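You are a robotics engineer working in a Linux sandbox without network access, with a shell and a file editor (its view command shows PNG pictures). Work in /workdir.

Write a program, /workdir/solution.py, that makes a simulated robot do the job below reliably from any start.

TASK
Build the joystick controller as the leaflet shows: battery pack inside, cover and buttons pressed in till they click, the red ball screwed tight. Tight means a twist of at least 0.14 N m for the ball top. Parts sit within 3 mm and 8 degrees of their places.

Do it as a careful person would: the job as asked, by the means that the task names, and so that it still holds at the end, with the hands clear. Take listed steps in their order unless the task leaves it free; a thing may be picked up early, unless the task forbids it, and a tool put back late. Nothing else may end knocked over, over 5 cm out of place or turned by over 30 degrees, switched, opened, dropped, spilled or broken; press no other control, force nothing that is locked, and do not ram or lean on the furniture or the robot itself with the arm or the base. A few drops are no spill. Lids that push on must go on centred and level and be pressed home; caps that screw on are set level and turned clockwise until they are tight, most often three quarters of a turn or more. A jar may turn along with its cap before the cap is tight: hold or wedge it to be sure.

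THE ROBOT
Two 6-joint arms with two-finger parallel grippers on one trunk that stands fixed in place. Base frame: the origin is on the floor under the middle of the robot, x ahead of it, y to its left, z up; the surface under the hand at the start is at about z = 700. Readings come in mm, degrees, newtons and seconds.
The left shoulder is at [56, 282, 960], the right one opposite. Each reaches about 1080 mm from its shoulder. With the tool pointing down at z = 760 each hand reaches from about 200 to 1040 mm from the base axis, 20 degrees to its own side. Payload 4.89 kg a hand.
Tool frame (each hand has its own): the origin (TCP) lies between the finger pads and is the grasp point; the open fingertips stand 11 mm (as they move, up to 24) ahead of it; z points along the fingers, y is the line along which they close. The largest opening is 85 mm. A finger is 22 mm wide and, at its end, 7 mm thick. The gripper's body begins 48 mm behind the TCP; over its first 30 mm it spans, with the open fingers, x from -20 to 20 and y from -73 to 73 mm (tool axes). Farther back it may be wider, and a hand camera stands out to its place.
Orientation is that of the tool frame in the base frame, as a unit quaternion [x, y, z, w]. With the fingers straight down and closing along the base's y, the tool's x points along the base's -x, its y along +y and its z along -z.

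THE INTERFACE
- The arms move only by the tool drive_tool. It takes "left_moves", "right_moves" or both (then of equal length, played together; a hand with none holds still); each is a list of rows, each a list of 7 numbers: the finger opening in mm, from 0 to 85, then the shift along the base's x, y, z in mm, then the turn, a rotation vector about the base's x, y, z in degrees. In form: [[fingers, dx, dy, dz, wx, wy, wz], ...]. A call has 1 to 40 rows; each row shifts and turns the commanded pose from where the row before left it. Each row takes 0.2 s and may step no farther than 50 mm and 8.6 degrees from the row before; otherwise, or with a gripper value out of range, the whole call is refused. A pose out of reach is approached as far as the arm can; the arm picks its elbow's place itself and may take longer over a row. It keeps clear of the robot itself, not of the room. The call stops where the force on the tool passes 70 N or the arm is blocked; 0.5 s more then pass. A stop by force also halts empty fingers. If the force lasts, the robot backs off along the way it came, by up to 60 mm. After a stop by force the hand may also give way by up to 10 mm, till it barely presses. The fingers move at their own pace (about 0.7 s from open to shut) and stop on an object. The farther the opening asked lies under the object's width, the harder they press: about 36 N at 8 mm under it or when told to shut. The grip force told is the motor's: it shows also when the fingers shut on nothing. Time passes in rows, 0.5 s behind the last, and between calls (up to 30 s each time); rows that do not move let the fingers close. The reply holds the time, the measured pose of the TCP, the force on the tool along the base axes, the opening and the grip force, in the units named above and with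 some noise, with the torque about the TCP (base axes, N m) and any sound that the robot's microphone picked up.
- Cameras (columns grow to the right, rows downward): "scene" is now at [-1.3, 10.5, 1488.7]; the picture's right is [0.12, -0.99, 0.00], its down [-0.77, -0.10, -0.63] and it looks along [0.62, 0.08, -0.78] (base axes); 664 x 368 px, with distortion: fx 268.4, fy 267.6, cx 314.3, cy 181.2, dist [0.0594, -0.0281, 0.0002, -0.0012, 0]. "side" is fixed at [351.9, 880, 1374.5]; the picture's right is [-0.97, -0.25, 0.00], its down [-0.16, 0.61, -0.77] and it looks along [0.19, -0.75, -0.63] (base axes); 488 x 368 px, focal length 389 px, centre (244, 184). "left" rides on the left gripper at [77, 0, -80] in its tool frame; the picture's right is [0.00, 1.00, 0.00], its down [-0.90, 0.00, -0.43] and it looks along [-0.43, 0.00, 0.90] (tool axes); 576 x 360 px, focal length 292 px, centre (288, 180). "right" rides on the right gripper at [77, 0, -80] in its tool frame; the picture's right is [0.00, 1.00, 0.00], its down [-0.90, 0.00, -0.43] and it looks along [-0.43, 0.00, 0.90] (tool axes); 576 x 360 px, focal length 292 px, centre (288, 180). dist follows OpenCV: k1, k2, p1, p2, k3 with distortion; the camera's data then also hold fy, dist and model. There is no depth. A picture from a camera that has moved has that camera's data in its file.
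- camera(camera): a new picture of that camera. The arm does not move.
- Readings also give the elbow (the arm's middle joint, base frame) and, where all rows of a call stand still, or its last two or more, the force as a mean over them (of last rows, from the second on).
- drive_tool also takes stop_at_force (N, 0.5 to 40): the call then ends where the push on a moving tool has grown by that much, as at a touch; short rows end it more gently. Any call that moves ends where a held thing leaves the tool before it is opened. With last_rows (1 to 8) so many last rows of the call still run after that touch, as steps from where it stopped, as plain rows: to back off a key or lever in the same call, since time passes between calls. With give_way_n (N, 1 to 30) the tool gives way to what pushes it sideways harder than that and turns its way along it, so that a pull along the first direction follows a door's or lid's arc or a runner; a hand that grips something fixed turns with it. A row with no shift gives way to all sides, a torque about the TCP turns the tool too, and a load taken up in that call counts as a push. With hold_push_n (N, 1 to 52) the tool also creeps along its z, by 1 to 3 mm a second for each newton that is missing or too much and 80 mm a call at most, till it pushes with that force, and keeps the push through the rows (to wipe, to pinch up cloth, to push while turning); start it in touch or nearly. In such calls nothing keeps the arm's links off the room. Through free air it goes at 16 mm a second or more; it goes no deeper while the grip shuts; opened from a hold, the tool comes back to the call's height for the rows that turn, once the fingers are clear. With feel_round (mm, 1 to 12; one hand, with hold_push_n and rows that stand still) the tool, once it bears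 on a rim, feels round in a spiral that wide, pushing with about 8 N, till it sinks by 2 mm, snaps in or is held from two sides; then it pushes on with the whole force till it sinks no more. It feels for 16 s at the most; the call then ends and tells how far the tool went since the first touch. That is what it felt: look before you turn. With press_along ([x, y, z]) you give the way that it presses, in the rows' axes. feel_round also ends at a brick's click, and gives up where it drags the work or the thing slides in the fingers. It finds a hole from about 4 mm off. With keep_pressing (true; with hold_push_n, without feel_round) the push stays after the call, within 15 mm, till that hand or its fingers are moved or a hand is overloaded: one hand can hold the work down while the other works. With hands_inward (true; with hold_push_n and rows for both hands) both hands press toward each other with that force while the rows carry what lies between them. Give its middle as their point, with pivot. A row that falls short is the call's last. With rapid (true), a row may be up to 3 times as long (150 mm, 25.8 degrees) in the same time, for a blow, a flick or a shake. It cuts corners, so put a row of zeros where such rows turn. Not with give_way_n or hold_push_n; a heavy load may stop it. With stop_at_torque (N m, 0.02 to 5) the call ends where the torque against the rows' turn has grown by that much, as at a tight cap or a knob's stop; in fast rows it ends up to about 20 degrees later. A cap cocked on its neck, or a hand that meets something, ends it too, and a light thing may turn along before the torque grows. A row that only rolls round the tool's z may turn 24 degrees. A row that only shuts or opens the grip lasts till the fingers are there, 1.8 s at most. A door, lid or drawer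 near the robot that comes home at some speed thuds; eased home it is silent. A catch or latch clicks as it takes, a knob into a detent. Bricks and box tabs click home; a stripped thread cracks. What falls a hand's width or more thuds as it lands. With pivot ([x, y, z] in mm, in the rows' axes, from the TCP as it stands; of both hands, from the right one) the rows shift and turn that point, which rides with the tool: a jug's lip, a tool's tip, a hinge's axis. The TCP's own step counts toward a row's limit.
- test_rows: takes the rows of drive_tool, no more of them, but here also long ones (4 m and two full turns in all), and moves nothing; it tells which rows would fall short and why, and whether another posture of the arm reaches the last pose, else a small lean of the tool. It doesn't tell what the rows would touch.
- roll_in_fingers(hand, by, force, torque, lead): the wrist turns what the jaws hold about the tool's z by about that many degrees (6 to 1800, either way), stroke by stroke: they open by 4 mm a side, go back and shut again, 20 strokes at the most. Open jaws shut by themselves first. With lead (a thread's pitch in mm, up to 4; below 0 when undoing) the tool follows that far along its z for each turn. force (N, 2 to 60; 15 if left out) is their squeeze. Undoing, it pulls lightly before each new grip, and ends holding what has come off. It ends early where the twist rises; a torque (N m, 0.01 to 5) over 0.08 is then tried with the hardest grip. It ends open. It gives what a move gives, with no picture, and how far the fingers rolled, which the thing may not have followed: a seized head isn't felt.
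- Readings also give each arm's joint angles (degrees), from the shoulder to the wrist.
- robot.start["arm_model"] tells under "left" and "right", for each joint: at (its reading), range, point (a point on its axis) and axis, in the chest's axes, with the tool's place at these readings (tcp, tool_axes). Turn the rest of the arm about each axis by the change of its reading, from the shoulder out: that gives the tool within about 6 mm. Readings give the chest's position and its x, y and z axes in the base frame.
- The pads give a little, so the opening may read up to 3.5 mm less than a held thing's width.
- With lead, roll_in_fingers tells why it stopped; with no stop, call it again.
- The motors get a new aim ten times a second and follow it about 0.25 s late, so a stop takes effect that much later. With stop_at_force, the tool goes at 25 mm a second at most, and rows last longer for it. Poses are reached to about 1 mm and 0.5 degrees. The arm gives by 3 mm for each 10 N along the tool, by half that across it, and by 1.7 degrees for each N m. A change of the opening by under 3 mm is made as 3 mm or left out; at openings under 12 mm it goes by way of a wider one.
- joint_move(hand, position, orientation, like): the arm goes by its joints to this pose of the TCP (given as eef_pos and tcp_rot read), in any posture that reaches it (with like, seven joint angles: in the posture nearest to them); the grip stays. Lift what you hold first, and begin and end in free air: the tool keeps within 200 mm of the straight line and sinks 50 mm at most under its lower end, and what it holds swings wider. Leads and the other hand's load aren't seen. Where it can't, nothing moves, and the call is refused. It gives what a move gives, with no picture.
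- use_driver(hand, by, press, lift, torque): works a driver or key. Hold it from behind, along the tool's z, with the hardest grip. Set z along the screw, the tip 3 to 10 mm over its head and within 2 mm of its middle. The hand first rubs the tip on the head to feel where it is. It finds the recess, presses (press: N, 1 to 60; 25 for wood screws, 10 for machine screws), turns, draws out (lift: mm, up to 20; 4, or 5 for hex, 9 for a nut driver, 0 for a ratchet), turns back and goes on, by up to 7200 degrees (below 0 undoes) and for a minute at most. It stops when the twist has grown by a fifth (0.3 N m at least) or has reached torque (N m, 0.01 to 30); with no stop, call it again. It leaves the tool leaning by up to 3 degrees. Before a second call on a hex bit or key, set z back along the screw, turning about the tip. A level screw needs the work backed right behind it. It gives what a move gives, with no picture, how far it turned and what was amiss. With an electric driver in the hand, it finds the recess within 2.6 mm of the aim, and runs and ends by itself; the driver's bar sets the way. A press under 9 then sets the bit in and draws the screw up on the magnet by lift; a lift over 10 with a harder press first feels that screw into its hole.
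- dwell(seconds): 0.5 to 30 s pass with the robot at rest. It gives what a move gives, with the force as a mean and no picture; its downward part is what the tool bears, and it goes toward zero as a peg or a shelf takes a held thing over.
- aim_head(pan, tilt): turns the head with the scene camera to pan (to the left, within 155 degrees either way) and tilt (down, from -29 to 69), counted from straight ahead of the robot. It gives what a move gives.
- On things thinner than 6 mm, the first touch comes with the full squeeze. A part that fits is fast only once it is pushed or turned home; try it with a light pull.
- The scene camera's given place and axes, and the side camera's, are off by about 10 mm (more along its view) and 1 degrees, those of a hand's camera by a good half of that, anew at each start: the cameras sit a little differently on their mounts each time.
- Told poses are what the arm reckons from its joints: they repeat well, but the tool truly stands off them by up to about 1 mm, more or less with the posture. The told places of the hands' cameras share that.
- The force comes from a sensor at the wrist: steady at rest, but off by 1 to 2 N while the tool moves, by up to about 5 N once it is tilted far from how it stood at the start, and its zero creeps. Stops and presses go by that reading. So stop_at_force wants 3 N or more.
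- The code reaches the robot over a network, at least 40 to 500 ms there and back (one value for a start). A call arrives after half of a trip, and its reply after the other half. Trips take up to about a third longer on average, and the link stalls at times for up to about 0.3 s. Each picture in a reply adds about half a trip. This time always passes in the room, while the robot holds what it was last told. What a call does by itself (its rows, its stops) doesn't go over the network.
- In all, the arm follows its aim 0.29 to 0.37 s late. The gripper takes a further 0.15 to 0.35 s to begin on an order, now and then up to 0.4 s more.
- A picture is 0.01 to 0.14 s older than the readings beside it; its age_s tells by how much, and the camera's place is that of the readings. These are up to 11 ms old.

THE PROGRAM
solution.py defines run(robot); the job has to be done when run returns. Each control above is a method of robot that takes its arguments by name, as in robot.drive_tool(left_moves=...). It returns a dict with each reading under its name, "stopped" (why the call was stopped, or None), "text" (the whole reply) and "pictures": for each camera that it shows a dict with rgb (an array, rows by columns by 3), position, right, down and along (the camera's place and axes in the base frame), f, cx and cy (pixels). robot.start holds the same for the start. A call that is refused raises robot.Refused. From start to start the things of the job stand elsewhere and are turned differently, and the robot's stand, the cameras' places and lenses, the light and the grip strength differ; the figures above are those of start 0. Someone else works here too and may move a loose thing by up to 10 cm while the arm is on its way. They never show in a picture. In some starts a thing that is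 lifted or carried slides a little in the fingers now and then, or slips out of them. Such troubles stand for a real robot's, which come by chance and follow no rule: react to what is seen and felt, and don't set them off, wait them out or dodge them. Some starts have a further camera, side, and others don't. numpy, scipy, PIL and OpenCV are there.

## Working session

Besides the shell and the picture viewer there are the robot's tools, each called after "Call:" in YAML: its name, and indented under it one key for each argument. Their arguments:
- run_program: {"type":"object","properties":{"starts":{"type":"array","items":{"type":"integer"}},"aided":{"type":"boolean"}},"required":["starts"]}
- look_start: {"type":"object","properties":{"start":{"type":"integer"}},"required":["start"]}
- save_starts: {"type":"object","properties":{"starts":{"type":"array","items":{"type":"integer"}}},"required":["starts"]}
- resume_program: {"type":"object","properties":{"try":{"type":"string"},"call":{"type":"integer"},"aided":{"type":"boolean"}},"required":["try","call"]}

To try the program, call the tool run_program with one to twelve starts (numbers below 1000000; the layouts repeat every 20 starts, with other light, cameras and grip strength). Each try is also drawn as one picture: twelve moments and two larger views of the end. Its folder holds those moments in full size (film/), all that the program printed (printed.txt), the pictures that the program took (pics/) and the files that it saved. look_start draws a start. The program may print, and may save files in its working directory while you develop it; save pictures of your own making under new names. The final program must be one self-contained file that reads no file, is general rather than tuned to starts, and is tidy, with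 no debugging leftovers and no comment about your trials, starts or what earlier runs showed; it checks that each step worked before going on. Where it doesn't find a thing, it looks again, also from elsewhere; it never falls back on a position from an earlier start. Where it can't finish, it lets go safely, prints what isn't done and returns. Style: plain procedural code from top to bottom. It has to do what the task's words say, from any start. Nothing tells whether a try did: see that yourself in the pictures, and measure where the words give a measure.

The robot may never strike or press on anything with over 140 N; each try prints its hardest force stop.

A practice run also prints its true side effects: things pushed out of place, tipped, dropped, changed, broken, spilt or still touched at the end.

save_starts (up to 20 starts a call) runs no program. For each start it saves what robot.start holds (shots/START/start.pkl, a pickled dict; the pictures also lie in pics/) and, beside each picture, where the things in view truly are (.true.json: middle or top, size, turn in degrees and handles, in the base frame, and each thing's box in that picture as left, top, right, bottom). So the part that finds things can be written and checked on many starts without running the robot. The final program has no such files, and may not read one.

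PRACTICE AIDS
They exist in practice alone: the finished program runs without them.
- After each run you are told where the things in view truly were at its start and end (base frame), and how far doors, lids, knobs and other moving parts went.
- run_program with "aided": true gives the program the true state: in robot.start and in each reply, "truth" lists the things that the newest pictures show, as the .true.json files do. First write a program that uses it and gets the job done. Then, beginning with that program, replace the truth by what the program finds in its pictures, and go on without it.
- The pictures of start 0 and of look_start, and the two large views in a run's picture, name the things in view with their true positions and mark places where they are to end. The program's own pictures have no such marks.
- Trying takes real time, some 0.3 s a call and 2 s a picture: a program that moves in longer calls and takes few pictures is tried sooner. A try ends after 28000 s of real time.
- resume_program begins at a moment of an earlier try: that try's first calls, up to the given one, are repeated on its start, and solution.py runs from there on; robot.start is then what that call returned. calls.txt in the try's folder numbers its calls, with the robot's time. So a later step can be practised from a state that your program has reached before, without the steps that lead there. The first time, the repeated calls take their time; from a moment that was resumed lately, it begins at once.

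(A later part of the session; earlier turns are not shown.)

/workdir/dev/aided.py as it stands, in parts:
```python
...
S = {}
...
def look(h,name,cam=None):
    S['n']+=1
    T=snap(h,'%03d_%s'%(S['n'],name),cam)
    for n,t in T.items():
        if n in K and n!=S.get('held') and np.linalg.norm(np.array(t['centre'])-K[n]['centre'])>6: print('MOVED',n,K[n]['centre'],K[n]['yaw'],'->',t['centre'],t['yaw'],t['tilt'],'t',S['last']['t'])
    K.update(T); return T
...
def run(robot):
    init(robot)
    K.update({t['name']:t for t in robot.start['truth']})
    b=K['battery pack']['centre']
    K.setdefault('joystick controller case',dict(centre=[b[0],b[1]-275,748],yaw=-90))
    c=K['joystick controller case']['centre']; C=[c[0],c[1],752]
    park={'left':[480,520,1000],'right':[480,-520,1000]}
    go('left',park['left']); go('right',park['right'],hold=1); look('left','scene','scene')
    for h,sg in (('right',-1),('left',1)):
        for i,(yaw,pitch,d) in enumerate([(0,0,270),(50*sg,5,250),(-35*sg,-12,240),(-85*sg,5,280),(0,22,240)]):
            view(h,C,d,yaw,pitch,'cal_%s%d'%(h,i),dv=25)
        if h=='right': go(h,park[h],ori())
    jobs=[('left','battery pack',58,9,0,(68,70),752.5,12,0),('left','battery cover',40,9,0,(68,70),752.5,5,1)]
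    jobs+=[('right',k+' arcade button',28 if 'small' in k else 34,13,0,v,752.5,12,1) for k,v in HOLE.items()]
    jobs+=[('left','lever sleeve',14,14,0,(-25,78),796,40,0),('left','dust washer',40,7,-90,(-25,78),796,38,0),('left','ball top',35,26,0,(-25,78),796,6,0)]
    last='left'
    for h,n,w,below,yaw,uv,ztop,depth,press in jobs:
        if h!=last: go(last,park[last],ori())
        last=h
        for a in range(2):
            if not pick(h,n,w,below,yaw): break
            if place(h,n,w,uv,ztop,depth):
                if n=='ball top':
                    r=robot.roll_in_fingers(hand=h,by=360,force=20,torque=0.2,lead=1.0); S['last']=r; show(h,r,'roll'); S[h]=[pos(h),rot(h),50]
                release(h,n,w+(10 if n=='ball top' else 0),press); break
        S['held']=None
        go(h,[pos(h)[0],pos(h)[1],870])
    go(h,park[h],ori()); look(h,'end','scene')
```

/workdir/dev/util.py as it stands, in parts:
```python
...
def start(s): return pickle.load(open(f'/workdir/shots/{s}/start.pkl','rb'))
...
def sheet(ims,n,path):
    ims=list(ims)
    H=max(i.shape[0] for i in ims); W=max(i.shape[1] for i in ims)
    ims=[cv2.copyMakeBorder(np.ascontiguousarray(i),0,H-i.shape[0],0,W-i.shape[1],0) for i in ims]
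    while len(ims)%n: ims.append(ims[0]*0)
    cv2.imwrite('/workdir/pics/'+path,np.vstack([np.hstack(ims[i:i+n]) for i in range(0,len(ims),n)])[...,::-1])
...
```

```bash
cd /workdir
f(){ sed -E 's/ T \[[^]]*\]//; s/\.0\b//g; s/\[.stops so far[^]]*\]//' $1 | cut -c1-200; }
f runs/009_start1/printed.txt | grep -n -B4 -A2 -m1 "passed\|70 N\|over the limit\|force on the"; echo; grep -n -m1 "stops so far" runs/009_start1/printed.txt | cut -c1-500; echo; f runs/009_start4/printed.txt | grep -A24 "MOVED red" | cut -c1-130;  echo; grep -h "INHAND over" runs/009_start*/printed.txt | awk '$(NF-2)>0' ; grep -h "^grip" runs/009_start*/printed.txt | sed -E 's/.* w ([0-9.]+) ([0-9.]+).*/\2/' | awk 'NR%13==1||NR%13==5' | tr '\n' ' '
```

```text
311:insert [665.4  78.1 776.6] left at [665.0, 77.7, 775.5] F [0.1, -0.1, 0.6] T [0.0, 0.02, 0.01] w 40.0 33.5 t 439.2 stopped in row 22  ['stops so far: 1, the hardest at 70 N', 'stopped in row 22 (left hand): the force on the tool passed its limit at 70 N (the readings are from after the stop); the commanded pose is now the measured one']

MOVED red arcade button [642, -232, 721] -177 -> [628, -269, 721] -177 0 t 192.7
 [ 613. -269.  870.] right at [612.7, -268.8, 869.8] F [-0.9, 0.2, -0.7] w 49.6 0.1 t 194.6  
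 [ 628.  -269.   792.3] right at [627.6, -268.6, 791.8] F [-1, 0.3, -0.2] w 49.6 0.1 t 196.4  
 [ 628.  -269.   747.3] right at [627.9, -268.5, 752.8] F [-0.8, 0.8, 1.6] w 49.6 0 t 199.3 stopped in row 2 ( 
  fix [ 628.  -269.   747.3] right at [627.7, -269, 749.5] F [-2.7, 1.2, 5.8] w 50.4 1.3 t 200.6  
  fix [ 628.3 -269.   745.2] right at [627.3, -269.4, 748.2] F [-3, 0.7, 6.7] w 50.8 1.4 t 201.8  
  fix [ 628.8 -268.7  744.6] right at [628.4, -268.3, 746.3] F [-1.1, 0.7, 3.5] w 50.8 0.7 t 203.1  
grip [ 628.8 -268.7  744.6] right at [629.1, -268.2, 751.8] F [-1.6, 0.6, 14.3] w 33.2 42.8 t 205.1  
INHAND grip red arcade button [ -0.1   1.2 -28.8] -177 11 w 33.2
 [ 628.  -269.   857.3] right at [626.9, -269.4, 849.8] F [-0.7, 0.4, -0.9] w 33.2 42 t 207  
INHAND lift red arcade button [ -0.9   1.4 -28.8] -177 11 w 33.2
 [692.   38.  849.8] right at [692.4, 38.1, 850.3] F [-1, 0.2, -0.2] w 33.2 42.1 t 209.7  
INHAND high red arcade button [ -0.4   0.9 -29.3] -177 11 w 33.2
 [692.   38.  805.8] right at [692.3, 38.3, 806] F [-0.9, 0.1, 0.1] w 33.2 41.5 t 211.2  
INHAND over red arcade button [ -0.3   0.7 -29. ] -177 11 w 33.2
insert [692.   38.  788.8] right at [692.5, 38.3, 795.5] F [-0.4, 0.2, 0.5] w 33.2 42.1 t 213.8 stopped in row 9 ( 
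DEPTH red arcade button 5.3 12
 [692.5  38.3 795.5] right at [692.5, 38.3, 795.5] F [-0.6, 0, -0.1] w 40.4 0 t 215.9  
 [692.5  38.3 825.5] right at [692.3, 37.8, 826] F [-0.5, -0.1, -0.6] w 40.4 0 t 217.2  
 [692.5  38.3 825.5] right at [692.3, 37.8, 826] F [-0.7, 0, -0.8] w 0 31.7 t 219.4  
touch [692.5  38.3 785.5] right at [692.7, 38, 804.3] F [-0.9, -0.1, 1] w 0 31.8 t 222.8 stopped in row 13  
push [692.7  38.  804.3] right at [692.6, 38.2, 802.6] F [-3.2, -1.5, 12.4] w 0 31.3 t 224.9  
push [692.6  38.2 802.6] right at [692.9, 38.3, 802.3] F [-4.5, -1.5, 29.1] w 0 31.7 t 227  
push [692.9  38.3 802.3] right at [693.7, 38.5, 802.3] F [-6.4, -2.6, 38.9] w 0 31.6 t 229.1  
push [693.7  38.5 802.3] right at [693.7, 38.5, 802.1] F [-8.3, -4, 50.1] w 0 31.7 t 231.1  

INHAND over ball top [ -1.2  -1.1 -12.1] 178.0 1 w 34.7
INHAND over red arcade button [ -0.3   0.7 -29. ] -177.0 11 w 33.2
32.6 30.7 34.9 38.5 31.6 30.3 37.6 42.8 34.0 32.5 25.2 24.3 
```

```bash
cd /workdir
python3 - <<'EOF'
s=open('/workdir/dev/aided.py').read()
s=s.replace("S = {}\n","S = {}\n_p=print\ndef print(*a):\n    with open('log.txt','a') as f: _p(*a,file=f)\n")
s=s.replace("if n in K and n!=S.get('held')","if n in K and n!='game chip' and n!=S.get('held')")
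s=s.replace("(-25,78),796,38,0)","(-25,78),796,30,0)")
open('/workdir/dev/aided.py','w').write(s); open('/workdir/solution.py','w').write(s)
EOF
```

```text
(no output)
```

Call:
run_program:
  starts: [7,8,9,10,11,12,13,14]
  aided: true

```text
start 7: the program ran to its end; ended at 600 s after 372 calls; force stops 0; side effects: none; picture: runs/010_start7/film.png
truly, at the start (base frame, mm): battery pack middle [640.0, 375.0, 717.0], turned -90.0 degrees; lever sleeve middle [535.0, 415.0, 721.0], turned -90.0 degrees; dust washer middle [535.0, 335.0, 714.0], turned -90.0 degrees; red arcade button middle [591.0, -135.0, 721.0], turned -180.0 degrees; yellow arcade button middle [727.0, -215.0, 721.0], turned -180.0 degrees; green arcade button middle [659.0, -135.0, 721.0], turned 180.0 degrees; blue arcade button middle [659.0, -215.0, 721.0], turned 180.0 degrees; orange arcade button middle [591.0, -215.0, 721.0], turned -180.0 degrees; teal arcade button middle [523.0, -135.0, 721.0], turned -180.0 degrees; small white arcade button middle [523.0, -215.0, 721.0], turned 180.0 degrees; small pink arcade button middle [727.0, -135.0, 721.0], turned 180.0 degrees; battery cover middle [720.0, 375.0, 714.0], turned -90.0 degrees; ball top middle [587.0, 375.0, 721.0], turned -180.0 degrees; button tray middle [625.0, -175.0, 706.0], turned -90.0 degrees; lever parts tray middle [625.0, 375.0, 708.0], turned -90.0 degrees; joystick controller case middle [640.0, 100.0, 748.0], turned -90.0 degrees
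truly, at the end (base frame, mm): battery pack middle [708.0, 170.0, 735.0], turned -90.0 degrees; lever sleeve middle [614.0, 178.0, 769.0], turned -74.0 degrees; dust washer middle [615.0, 178.0, 754.0], turned -90.0 degrees; red arcade button middle [642.0, 88.0, 747.0], turned -180.0 degrees; yellow arcade button middle [652.0, 44.0, 747.0], turned 179.0 degrees; green arcade button middle [642.0, 0.0, 747.0], turned 180.0 degrees; blue arcade button middle [588.0, 88.0, 747.0], turned 180.0 degrees; orange arcade button middle [598.0, 44.0, 747.0], turned -180.0 degrees; teal arcade button middle [588.0, 0.0, 747.0], turned 180.0 degrees; small white arcade button middle [708.0, 55.0, 747.0], turned -179.0 degrees; small pink arcade button middle [708.0, 5.0, 747.0], turned -180.0 degrees; battery cover middle [708.0, 170.0, 758.0], turned -89.0 degrees; ball top middle [615.0, 178.0, 808.0], turned 180.0 degrees; lever parts tray middle [625.0, 375.0, 708.0], turned -90.0 degrees; game chip middle [810.0, 530.0, 703.0], turned 90.0 degrees; game chip middle [810.0, 490.0, 703.0], turned 90.0 degrees

start 8: the program ran to its end; ended at 560 s after 355 calls; force stops 0; side effects: none; picture: runs/010_start8/film.png
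truly, at the start (base frame, mm): battery pack middle [690.0, 225.0, 717.0], turned -90.0 degrees; lever sleeve middle [585.0, 265.0, 721.0], turned -90.0 degrees; dust washer middle [585.0, 185.0, 714.0], turned -90.0 degrees; red arcade button middle [633.0, -337.0, 721.0], turned -174.0 degrees; yellow arcade button middle [776.0, -402.0, 721.0], turned -174.0 degrees; green arcade button middle [700.0, -330.0, 721.0], turned -174.0 degrees; blue arcade button middle [709.0, -409.0, 721.0], turned -174.0 degrees; orange arcade button middle [641.0, -416.0, 721.0], turned -174.0 degrees; teal arcade button middle [565.0, -344.0, 721.0], turned -174.0 degrees; small white arcade button middle [573.0, -424.0, 721.0], turned -174.0 degrees; small pink arcade button middle [768.0, -322.0, 721.0], turned -174.0 degrees; battery cover middle [770.0, 225.0, 714.0], turned -90.0 degrees; ball top middle [637.0, 225.0, 721.0], turned -180.0 degrees; lever parts tray middle [675.0, 225.0, 708.0], turned -90.0 degrees; joystick controller case middle [690.0, -50.0, 748.0], turned -90.0 degrees; button tray middle [671.0, -373.0, 706.0], turned -84.0 degrees
truly, at the end (base frame, mm): battery pack middle [758.0, 20.0, 735.0], turned -90.0 degrees; lever sleeve middle [665.0, 28.0, 769.0], turned -90.0 degrees; dust washer middle [665.0, 27.0, 754.0], turned -90.0 degrees; red arcade button middle [692.0, -62.0, 747.0], turned -171.0 degrees; yellow arcade button middle [702.0, -106.0, 747.0], turned -174.0 degrees; green arcade button middle [692.0, -150.0, 747.0], turned -171.0 degrees; blue arcade button middle [638.0, -62.0, 747.0], turned -171.0 degrees; orange arcade button middle [648.0, -106.0, 747.0], turned -174.0 degrees; teal arcade button middle [638.0, -150.0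, 747.0], turned -170.0 degrees; small white arcade button middle [758.0, -95.0, 747.0], turned -172.0 degrees; small pink arcade button middle [758.0, -145.0, 747.0], turned -173.0 degrees; battery cover middle [758.0, 20.0, 758.0], turned -90.0 degrees; ball top middle [665.0, 28.0, 808.0], turned 179.0 degrees; button tray middle [671.0, -373.0, 706.0], turned -84.0 degrees

start 9: the program ran to its end; ended at 470 s after 342 calls; force stops 0; side effects: none; picture: runs/010_start9/film.png
truly, at the start (base frame, mm): battery pack middle [643.0, 294.0, 717.0], turned -90.0 degrees; lever sleeve middle [538.0, 334.0, 721.0], turned -90.0 degrees; dust washer middle [538.0, 254.0, 714.0], turned -90.0 degrees; red arcade button middle [591.0, -235.0, 721.0], turned -180.0 degrees; yellow arcade button middle [727.0, -315.0, 721.0], turned -180.0 degrees; green arcade button middle [659.0, -235.0, 721.0], turned 180.0 degrees; blue arcade button middle [659.0, -315.0, 721.0], turned 180.0 degrees; orange arcade button middle [591.0, -315.0, 721.0], turned -180.0 degrees; teal arcade button middle [523.0, -235.0, 721.0], turned -180.0 degrees; small white arcade button middle [523.0, -315.0, 721.0], turned 180.0 degrees; small pink arcade button middle [727.0, -235.0, 721.0], turned 180.0 degrees; battery cover middle [723.0, 294.0, 714.0], turned -90.0 degrees; ball top middle [590.0, 294.0, 721.0], turned 180.0 degrees; button tray middle [625.0, -275.0, 706.0], turned -90.0 degrees; lever parts tray middle [628.0, 294.0, 708.0], turned -90.0 degrees; joystick controller case middle [640.0, 0.0, 748.0], turned -90.0 degrees
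truly, at the end (base frame, mm): battery pack middle [666.0, 338.0, 720.0], turned 21.0 degrees; lever sleeve middle [614.0, 79.0, 769.0], turned -111.0 degrees; dust washer middle [614.0, 78.0, 754.0], turned -90.0 degrees; red arcade button middle [642.0, -12.0, 747.0], turned -180.0 degrees; yellow arcade button middle [652.0, -56.0, 747.0], turned -180.0 degrees; green arcade button middle [642.0, -100.0, 747.0], turned 179.0 degrees; blue arcade button middle [588.0, -12.0, 747.0], turned -180.0 degrees; orange arcade button middle [598.0, -56.0, 747.0], turned 179.0 degrees; teal arcade button middle [588.0, -100.0, 747.0], turned 179.0 degrees; small white arcade button middle [708.0, -45.0, 747.0], turned 171.0 degrees; small pink arcade button middle [708.0, -95.0, 747.0], turned -180.0 degrees; battery cover middle [707.0, 70.0, 758.0], turned -90.0 degrees; ball top middle [614.0, 78.0, 809.0], turned -180.0 degrees; lever parts tray middle [628.0, 294.0, 708.0], turned -90.0 degrees; button tray middle [625.0, -275.0, 706.0], turned -90.0 degrees; game chip middle [810.0, 510.0, 703.0], turned 90.0 degrees

start 10: the program ran to its end; ended at 544 s after 356 calls; force stops 0; side effects: none; picture: runs/010_start10/film.png
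truly, at the start (base frame, mm): battery pack middle [742.0, 307.0, 717.0], turned -91.0 degrees; lever sleeve middle [619.0, 463.0, 716.0], turned 8.0 degrees; dust washer middle [636.0, 270.0, 714.0], turned -91.0 degrees; red arcade button middle [691.0, -185.0, 721.0], turned -180.0 degrees; yellow arcade button middle [827.0, -265.0, 721.0], turned -180.0 degrees; green arcade button middle [759.0, -185.0, 721.0], turned 180.0 degrees; blue arcade button middle [759.0, -265.0, 721.0], turned 180.0 degrees; orange arcade button middle [691.0, -265.0, 721.0], turned -180.0 degrees; teal arcade button middle [623.0, -185.0, 721.0], turned -180.0 degrees; small white arcade button middle [623.0, -265.0, 721.0], turned 180.0 degrees; small pink arcade button middle [827.0, -185.0, 721.0], turned 180.0 degrees; battery cover middle [822.0, 305.0, 714.0], turned -91.0 degrees; ball top middle [689.0, 308.0, 721.0], turned 179.0 degrees; button tray middle [725.0, -225.0, 706.0], turned -90.0 degrees; lever parts tray middle [727.0, 307.0, 708.0], turned -91.0 degrees; joystick controller case middle [740.0, 50.0, 748.0], turned -90.0 degrees
truly, at the end (base frame, mm): battery pack middle [807.0, 120.0, 735.0], turned -91.0 degrees; lever sleeve middle [715.0, 128.0, 769.0], turned 11.0 degrees; dust washer middle [715.0, 128.0, 754.0], turned -91.0 degrees; red arcade button middle [742.0, 39.0, 747.0], turned -180.0 degrees; yellow arcade button middle [752.0, -5.0, 747.0], turned -179.0 degrees; green arcade button middle [742.0, -49.0, 747.0], turned 176.0 degrees; blue arcade button middle [688.0, 39.0, 747.0], turned -180.0 degrees; orange arcade button middle [698.0, -5.0, 747.0], turned -180.0 degrees; teal arcade button middle [688.0, -49.0, 747.0], turned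 -180.0 degrees; small white arcade button middle [808.0, 6.0, 747.0], turned 179.0 degrees; small pink arcade button middle [808.0, -44.0, 747.0], turned -178.0 degrees; battery cover middle [808.0, 121.0, 758.0], turned -91.0 degrees; ball top middle [715.0, 129.0, 808.0], turned 178.0 degrees; lever parts tray middle [727.0, 307.0, 708.0], turned -91.0 degrees

start 11: the program ran to its end; ended at 474 s after 341 calls; force stops 0; side effects: none; picture: runs/010_start11/film.png
truly, at the start (base frame, mm): battery pack middle [640.0, 325.0, 717.0], turned -90.0 degrees; lever sleeve middle [535.0, 365.0, 721.0], turned -90.0 degrees; dust washer middle [535.0, 285.0, 714.0], turned -90.0 degrees; red arcade button middle [590.0, -195.0, 721.0], turned -179.0 degrees; yellow arcade button middle [727.0, -274.0, 721.0], turned -179.0 degrees; green arcade button middle [658.0, -195.0, 721.0], turned -179.0 degrees; blue arcade button middle [659.0, -275.0, 721.0], turned -179.0 degrees; orange arcade button middle [591.0, -275.0, 721.0], turned -179.0 degrees; teal arcade button middle [522.0, -196.0, 721.0], turned -179.0 degrees; small white arcade button middle [523.0, -276.0, 721.0], turned -179.0 degrees; small pink arcade button middle [726.0, -194.0, 721.0], turned -179.0 degrees; battery cover middle [720.0, 325.0, 714.0], turned -90.0 degrees; ball top middle [587.0, 325.0, 721.0], turned -180.0 degrees; lever parts tray middle [625.0, 325.0, 708.0], turned -90.0 degrees; button tray middle [624.0, -235.0, 706.0], turned -89.0 degrees; joystick controller case middle [640.0, 50.0, 748.0], turned -90.0 degrees
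truly, at the end (base frame, mm): battery pack middle [708.0, 120.0, 735.0], turned -92.0 degrees; lever sleeve middle [615.0, 128.0, 769.0], turned -90.0 degrees; dust washer middle [614.0, 128.0, 754.0], turned -104.0 degrees; red arcade button middle [642.0, 38.0, 747.0], turned 179.0 degrees; yellow arcade button middle [652.0, -6.0, 747.0], turned -179.0 degrees; green arcade button middle [642.0, -50.0, 747.0], turned -170.0 degrees; blue arcade button middle [588.0, 38.0, 747.0], turned -180.0 degrees; orange arcade button middle [598.0, -6.0, 747.0], turned -179.0 degrees; teal arcade button middle [588.0, -50.0, 747.0], turned -170.0 degrees; small white arcade button middle [708.0, 5.0, 747.0], turned -179.0 degrees; small pink arcade button middle [742.0, -214.0, 718.0], turned -154.0 degrees; battery cover middle [708.0, 120.0, 758.0], turned -90.0 degrees; ball top middle [615.0, 128.0, 808.0], turned -180.0 degrees; lever parts tray middle [625.0, 325.0, 708.0], turned -90.0 degrees; button tray middle [625.0, -236.0, 706.0], turned -89.0 degrees; game chip middle [810.0, 520.0, 703.0], turned 90.0 degrees

start 12: the program ran to its end; ended at 469 s after 346 calls; force stops 0; side effects: none; picture: runs/010_start12/film.png
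truly, at the start (base frame, mm): battery pack middle [690.0, 275.0, 717.0], turned -90.0 degrees; lever sleeve middle [585.0, 315.0, 721.0], turned -90.0 degrees; dust washer middle [585.0, 235.0, 714.0], turned -90.0 degrees; red arcade button middle [641.0, -246.0, 721.0], turned -174.0 degrees; yellow arcade button middle [785.0, -313.0, 721.0], turned -174.0 degrees; green arcade button middle [709.0, -240.0, 721.0], turned -174.0 degrees; blue arcade button middle [717.0, -319.0, 721.0], turned -174.0 degrees; orange arcade button middle [649.0, -326.0, 721.0], turned -174.0 degrees; teal arcade button middle [574.0, -253.0, 721.0], turned -174.0 degrees; small white arcade button middle [581.0, -333.0, 721.0], turned -174.0 degrees; small pink arcade button middle [777.0, -233.0, 721.0], turned -174.0 degrees; battery cover middle [770.0, 275.0, 714.0], turned -90.0 degrees; ball top middle [637.0, 275.0, 721.0], turned -180.0 degrees; lever parts tray middle [675.0, 275.0, 708.0], turned -90.0 degrees; button tray middle [679.0, -283.0, 706.0], turned -84.0 degrees; game chip middle [860.0, 350.0, 703.0], turned 90.0 degrees
truly, at the end (base frame, mm): battery pack middle [757.0, 70.0, 735.0], turned -90.0 degrees; lever sleeve middle [665.0, 78.0, 769.0], turned -90.0 degrees; dust washer middle [665.0, 77.0, 754.0], turned -90.0 degrees; red arcade button middle [692.0, -12.0, 747.0], turned -175.0 degrees; yellow arcade button middle [702.0, -56.0, 747.0], turned -172.0 degrees; green arcade button middle [692.0, -100.0, 747.0], turned -171.0 degrees; blue arcade button middle [638.0, -12.0, 747.0], turned -171.0 degrees; orange arcade button middle [648.0, -56.0, 747.0], turned -175.0 degrees; teal arcade button middle [638.0, -100.0, 747.0], turned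 -172.0 degrees; small white arcade button middle [758.0, -45.0, 747.0], turned -172.0 degrees; small pink arcade button middle [758.0, -95.0, 747.0], turned -169.0 degrees; battery cover middle [758.0, 70.0, 758.0], turned -90.0 degrees; ball top middle [665.0, 78.0, 808.0], turned 180.0 degrees; button tray middle [679.0, -283.0, 706.0], turned -84.0 degrees; lever parts tray middle [675.0, 275.0, 708.0], turned -90.0 degrees

start 13: the program ran to its end; ended at 511 s after 358 calls; force stops 0; side effects: none; picture: runs/010_start13/film.png
truly, at the start (base frame, mm): battery pack middle [692.0, 263.0, 717.0], turned -90.0 degrees; lever sleeve middle [587.0, 302.0, 721.0], turned -90.0 degrees; dust washer middle [587.0, 222.0, 714.0], turned -90.0 degrees; red arcade button middle [635.0, -274.0, 721.0], turned -174.0 degrees; yellow arcade button middle [779.0, -339.0, 721.0], turned -174.0 degrees; green arcade button middle [703.0, -267.0, 721.0], turned -174.0 degrees; blue arcade button middle [711.0, -346.0, 721.0], turned -174.0 degrees; orange arcade button middle [644.0, -354.0, 721.0], turned -174.0 degrees; teal arcade button middle [567.0, -281.0, 721.0], turned -174.0 degrees; small white arcade button middle [576.0, -361.0, 721.0], turned -174.0 degrees; small pink arcade button middle [770.0, -260.0, 721.0], turned -174.0 degrees; battery cover middle [772.0, 264.0, 714.0], turned -90.0 degrees; ball top middle [639.0, 263.0, 721.0], turned -180.0 degrees; lever parts tray middle [677.0, 263.0, 708.0], turned -90.0 degrees; button tray middle [673.0, -310.0, 706.0], turned -84.0 degrees; joystick controller case middle [690.0, 0.0, 748.0], turned -90.0 degrees
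truly, at the end (base frame, mm): battery pack middle [758.0, 70.0, 735.0], turned -91.0 degrees; lever sleeve middle [664.0, 78.0, 769.0], turned -89.0 degrees; dust washer middle [665.0, 79.0, 784.0], turned -85.0 degrees; red arcade button middle [692.0, -12.0, 747.0], turned -173.0 degrees; yellow arcade button middle [702.0, -56.0, 747.0], turned -171.0 degrees; green arcade button middle [692.0, -100.0, 747.0], turned -170.0 degrees; blue arcade button middle [638.0, -12.0, 747.0], turned -172.0 degrees; orange arcade button middle [648.0, -56.0, 747.0], turned -172.0 degrees; teal arcade button middle [638.0, -100.0, 747.0], turned -174.0 degrees; small white arcade button middle [758.0, -45.0, 747.0], turned -171.0 degrees; small pink arcade button middle [758.0, -95.0, 747.0], turned -171.0 degrees; battery cover middle [758.0, 70.0, 758.0], turned -90.0 degrees; ball top middle [665.0, 78.0, 808.0], turned -179.0 degrees; button tray middle [673.0, -310.0, 706.0], turned -84.0 degrees; lever parts tray middle [677.0, 263.0, 708.0], turned -90.0 degrees

start 14: the program ran to its end; ended at 527 s after 354 calls; force stops 0; side effects: none; picture: runs/010_start14/film.png
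truly, at the start (base frame, mm): battery pack middle [640.0, 325.0, 717.0], turned -90.0 degrees; lever sleeve middle [500.0, 472.0, 716.0], turned -147.0 degrees; dust washer middle [535.0, 285.0, 714.0], turned -90.0 degrees; red arcade button middle [589.0, -179.0, 721.0], turned -177.0 degrees; yellow arcade button middle [728.0, -253.0, 721.0], turned -177.0 degrees; green arcade button middle [657.0, -176.0, 721.0], turned -177.0 degrees; blue arcade button middle [660.0, -256.0, 721.0], turned -177.0 degrees; orange arcade button middle [593.0, -259.0, 721.0], turned -177.0 degrees; teal arcade button middle [521.0, -182.0, 721.0], turned -177.0 degrees; small white arcade button middle [525.0, -262.0, 721.0], turned -177.0 degrees; small pink arcade button middle [725.0, -173.0, 721.0], turned -177.0 degrees; battery cover middle [720.0, 325.0, 714.0], turned -90.0 degrees; ball top middle [587.0, 325.0, 721.0], turned -180.0 degrees; lever parts tray middle [625.0, 325.0, 708.0], turned -90.0 degrees; game chip middle [810.0, 400.0, 703.0], turned 90.0 degrees; game chip middle [911.0, 500.0, 837.0], turned 91.0 degrees
truly, at the end (base frame, mm): battery pack middle [707.0, 120.0, 735.0], turned -90.0 degrees; lever sleeve middle [614.0, 128.0, 769.0], turned -131.0 degrees; dust washer middle [614.0, 127.0, 754.0], turned -90.0 degrees; red arcade button middle [641.0, 38.0, 747.0], turned -177.0 degrees; yellow arcade button middle [652.0, -6.0, 747.0], turned -175.0 degrees; green arcade button middle [642.0, -50.0, 747.0], turned -169.0 degrees; blue arcade button middle [587.0, 38.0, 747.0], turned -177.0 degrees; orange arcade button middle [598.0, -6.0, 747.0], turned -177.0 degrees; teal arcade button middle [588.0, -50.0, 747.0], turned -178.0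 degrees; small white arcade button middle [708.0, 5.0, 747.0], turned -177.0 degrees; small pink arcade button middle [708.0, -45.0, 747.0], turned -177.0 degrees; battery cover middle [707.0, 120.0, 758.0], turned -90.0 degrees; ball top middle [614.0, 128.0, 808.0], turned -180.0 degrees; lever parts tray middle [625.0, 325.0, 708.0], turned -90.0 degrees; game chip middle [810.0, 520.0, 703.0], turned 90.0 degrees; game chip middle [810.0, 480.0, 703.0], turned 90.0 degrees
```

```bash
cd /workdir; for d in runs/010*; do echo == $d; grep -E "^(MOVED|LOST|MISS|GIVEUP|NOSNAP|Trace)|left the tool|heard: [^s]|passed its" $d/log.txt | sed -E 's/ [TF] \[[^]]*\]//g; s/\.0\b//g' | cut -c1-200; grep ^SNAP $d/log.txt | awk '{printf "%s ",$NF}'; grep ^DEPTH $d/log.txt | awk '{printf "%s/%s ",$(NF-1),$NF}'; echo; python3 - $d <<'EOF'
import sys,re,numpy as np
g=None
for l in open(sys.argv[1]+'/log.txt'):
    m=re.match(r'INHAND (\w+) (.*) \[(.*)\] (\S+) (\S+) w (\S+)',l)
    if m:
        v=np.array(m[3].split(),float)
        if m[1]=='grip': g=v
        elif np.abs(v-g).max()>1.7 or float(m[5])>1: print('   ',l.strip(),'grip',g)
EOF
done
```

```text
== runs/010_start10
15 30 15 30 30 30 30 30 30 0.3/12 2.0/5 11.8/12 12.1/12 12.2/12 10.8/12 12.2/12 11.3/12 12.1/12 12.1/12 41.4/40 29.5/30 3.0/6 
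== runs/010_start11
MOVED small pink arcade button [726, -194, 721] -179 -> [741, -204, 722] -177 55 t 148.4
MISS small pink arcade button
MOVED small pink arcade button [741, -204, 722] -177 -> [742, -214, 718] -154 82 t 153.7
GIVEUP small pink arcade button {'name': 'small pink arcade button', 'centre': [742, -214, 718], 'size': [28, 28, 32], 'yaw': -154, 'tilt': 82, 'foot_top_z': [700, 736]}
30 30 15 15 30 30 30 15 11.7/12 3.0/5 11.7/12 12.0/12 11.8/12 11.7/12 11.5/12 11.5/12 12.3/12 41.3/40 30.3/30 3.7/6 
== runs/010_start12
30 30 15 30 30 30 30 30 30 12.5/12 2.5/5 11.3/12 12.5/12 12.1/12 12.0/12 12.0/12 11.8/12 12.2/12 12.0/12 10.3/40 29.3/30 2.5/6 
== runs/010_start13
15 30 30 30 15 30 30 30 30 12.5/12 2.1/5 12.4/12 12.3/12 11.7/12 12.0/12 12.2/12 12.1/12 12.3/12 12.1/12 40.6/40 9.9/30 2.9/6 
== runs/010_start14
30 30 30 15 30 30 30 15 15 11.6/12 2.1/5 11.7/12 12.1/12 12.1/12 11.4/12 11.7/12 12.4/12 12.2/12 11.6/12 41.2/40 29.3/30 2.3/6 
== runs/010_start7
 [708.  170.  846.9] left at [707.9, 169.9, 847.3] w 30 0 t 92.7 stopped in row 6 ( ['stopped in row 6 (left hand): the held thing left the tool; the commanded pose is now the measured one']
LOST battery cover {'name': 'battery cover', 'centre': [707, 150, 761], 'size': [70, 42, 18], 'yaw': -90, 'tilt': 5, 'foot_top_z': [749, 773]}
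30 30 15 30 30 30 30 30 30 11.8/12 3.1/5 12.5/12 12.0/12 12.9/12 12.4/12 12.0/12 12.4/12 12.2/12 11.7/12 9.7/40 28.8/30 3.0/6 
    INHAND lift battery cover [  0.4   0.5 -25.9] -90.0 0 w 40.1 grip [  0.3   0.4 -22.1]
    INHAND high battery cover [ -0.9 -19.9 -86.3] -90.0 5 w 30.0 grip [  0.3   0.4 -22.1]
    INHAND lift battery cover [  1.   -0.8 -26.1] -90.0 5 w 40.1 grip [  0.2  -0.8 -26.1]
    INHAND high battery cover [  0.3  -0.6 -25.9] -90.0 5 w 40.1 grip [  0.2  -0.8 -26.1]
    INHAND over battery cover [  0.   -0.4 -25.4] -90.0 5 w 40.1 grip [  0.2  -0.8 -26.1]
== runs/010_start8
15 30 30 30 30 30 30 30 30 12.5/12 2.0/5 11.1/12 11.7/12 11.7/12 11.6/12 11.1/12 12.5/12 11.5/12 11.8/12 41.7/40 29.4/30 2.5/6 
== runs/010_start9
 [643.  294.  849.5] left at [644.2, 294, 849.7] w 48.4 0 t 53 stopped in row 4 ( ['heard: thud', 'stopped in row 4 (left hand): the held thing left the tool; the commanded pose is now the measured on
MOVED battery cover [723, 294, 714] -90 -> [754, 307, 715] -88 5 t 53
LOST battery pack {'name': 'battery pack', 'centre': [695, 276, 720], 'size': [58, 30, 24], 'yaw': 23, 'tilt': 90, 'foot_top_z': [705, 735]}
GIVEUP battery pack {'name': 'battery pack', 'centre': [695, 276, 720], 'size': [58, 30, 24], 'yaw': 23, 'tilt': 90, 'foot_top_z': [705, 735]}
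MOVED battery pack [695, 276, 720] 23 -> [669, 331, 720] 22 90 t 57.9
MOVED battery pack [669, 331, 720] 22 -> [666, 338, 720] 21 90 t 62.6
15 30 30 30 15 30 30 15 15 2.4/5 12.6/12 12.3/12 11.8/12 12.5/12 12.3/12 12.0/12 12.2/12 12.2/12 42.0/40 29.4/30 3.2/6 
    INHAND lift battery pack [  50.8  -18.  -129.7] 23.0 90 w 48.4 grip [  0.    0.5 -22.4]
    INHAND lift battery cover [  0.9   0.1 -28.6] -90.0 4 w 40.0 grip [  0.2   0.1 -24.9]
    INHAND high battery cover [  1.1   0.5 -28.3] -90.0 4 w 40.0 grip [  0.2   0.1 -24.9]
    INHAND over battery cover [  0.9   0.2 -28.8] -90.0 4 w 40.0 grip [  0.2   0.1 -24.9]
    INHAND high small white arcade button [  0.6  -1.2 -24.4] 170.0 0 w 27.2 grip [  0.3  -1.  -26.8]
    INHAND over small white arcade button [  0.5  -0.7 -25. ] 170.0 0 w 27.2 grip [  0.3  -1.  -26.8]
```

```bash
cd /workdir
f(){ sed -E 's/ T \[[^]]*\]//; s/\.0\b//g; s/\[.stops so far[^]]*\]//' $1 | cut -c1-150; }
f runs/010_start11/log.txt | grep -B7 -A4 -m1 "MOVED small"; echo; f runs/010_start9/log.txt | grep -B5 -m1 "thud"; ls runs/010_start11 | grep pink; ls runs/010_start9 | head -24 | tail -14 | tr '\n' ' '; ls runs/010_start7 | grep cover | tr '\n' ' '
python3 - <<'EOF'
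import sys; sys.path.insert(0,'dev')
from util import *
L=sorted(glob.glob('runs/010_start11/*pink*.pkl'))[:4]+sorted(glob.glob('runs/010_start9/*battery_pack*.pkl'))[2:4]+sorted(glob.glob('runs/010_start9/*battery_cover*.pkl'))[1:3]+sorted(glob.glob('runs/010_start7/*cover*.pkl'))[2:5]+sorted(glob.glob('runs/010_start7/*cover*.pkl'))[7:8]
sheet([pickle.load(open(f,'rb'))['pic']['rgb'][::-1,::-1][0:300,88:488] for f in L],4,'c.png')
EOF
```

```text
 [ 711. -194.  870.] right at [711.7, -193.9, 869.6] F [-0.3, 0.3, -0.1] w 43.9 0 t 138.4  
 [ 726.  -194.   792.9] right at [726.7, -193.8, 792] F [0.1, -0.6, 0.5] w 43.9 0.1 t 139.9  
 [ 726.  -194.   747.9] right at [726.7, -193.9, 758.9] F [-0.7, 0.2, 1.7] w 43.9 0.1 t 142.4 stopped in row 1 ( 
  fix [ 726.  -194.   747.9] right at [726.6, -195.8, 757.1] F [-3.5, -4.3, 20.3] w 46.4 6 t 143.5  
  fix [ 726.  -194.   747.9] right at [724.9, -192, 740.7] F [-1.1, 0.8, 4.6] w 48.4 1 t 145.2  
  fix [ 726.  -194.   747.9] right at [725.8, -193.6, 747.2] F [-0.9, 1.1, 3] w 47.6 0.5 t 146.3  
grip [ 726.  -194.   747.9] right at [725.6, -193.7, 748.1] F [-1.2, 1.9, 4.3] w 20.4 0.1 t 148.4  
MOVED small pink arcade button [726, -194, 721] -179 -> [741, -204, 722] -177 55 t 148.4
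MISS small pink arcade button
 [ 726.  -194.   747.9] right at [724.9, -193.2, 749.6] F [-0.9, 1.5, 2.1] w 45.6 0 t 151.3  
 [ 726. -194.  870.] right at [726.1, -194.4, 868.1] F [-0.1, -0.2, -0.8] w 43.9 0 t 152.6  
 [ 726. -204.  870.] right at [726, -203.8, 868.3] F [0.3, 0.1, 0] w 43.9 0.1 t 153.7  

  fix [642.3 293.6 739.2] left at [644, 294.5, 740] F [-0.1, -0.1, 0.4] w 74.4 0 t 46.9  
  fix [641.6 293.3 738.8] left at [643, 293.5, 739.3] F [0.1, -0.1, 0.3] w 74.4 0 t 48  
  fix [641.6 293.6 738.9] left at [643, 293.5, 739.3] F [0.2, 0.3, 0.1] w 74.4 0 t 49.1  
grip [641.6 293.6 738.9] left at [643, 293.5, 739.4] F [0.4, -0.1, 0.9] w 58 31.8 t 51.2  
INHAND grip battery pack [  0.    0.5 -22.4] -90 0 w 58
 [643.  294.  849.5] left at [644.2, 294, 849.7] F [-0.1, 0, -0.2] w 48.4 0 t 53 stopped in row 4 ( ['heard: thud', 'stopped in row 4 (left hand): the
023_small_pink_arcade_button_far.pkl
024_small_pink_arcade_button_near.pkl
025_small_pink_arcade_button_grip.pkl
026_small_pink_arcade_button_far.pkl
011_battery_cover_lift.pkl 012_battery_cover_high.pkl 013_battery_cover_over.pkl 014_battery_cover_done.pkl 015_small_white_arcade_button_far.pkl 016_small_white_arcade_button_near.pkl 017_small_white_arcade_button_grip.pkl 018_small_white_arcade_button_lift.pkl 019_small_white_arcade_button_high.pkl 020_small_white_arcade_button_over.pkl 021_small_white_arcade_button_done.pkl 022_small_pink_arcade_button_far.pkl 023_small_pink_arcade_button_near.pkl 024_small_pink_arcade_button_grip.pkl 009_battery_cover_far.pkl 010_battery_cover_near.pkl 011_battery_cover_grip.pkl 012_battery_cover_lift.pkl 013_battery_cover_high.pkl 014_battery_cover_lost.pkl 015_battery_cover_far.pkl 016_battery_cover_near.pkl 017_battery_cover_grip.pkl 018_battery_cover_lift.pkl 019_battery_cover_high.pkl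 020_battery_cover_over.pkl 021_battery_cover_done.pkl 
```

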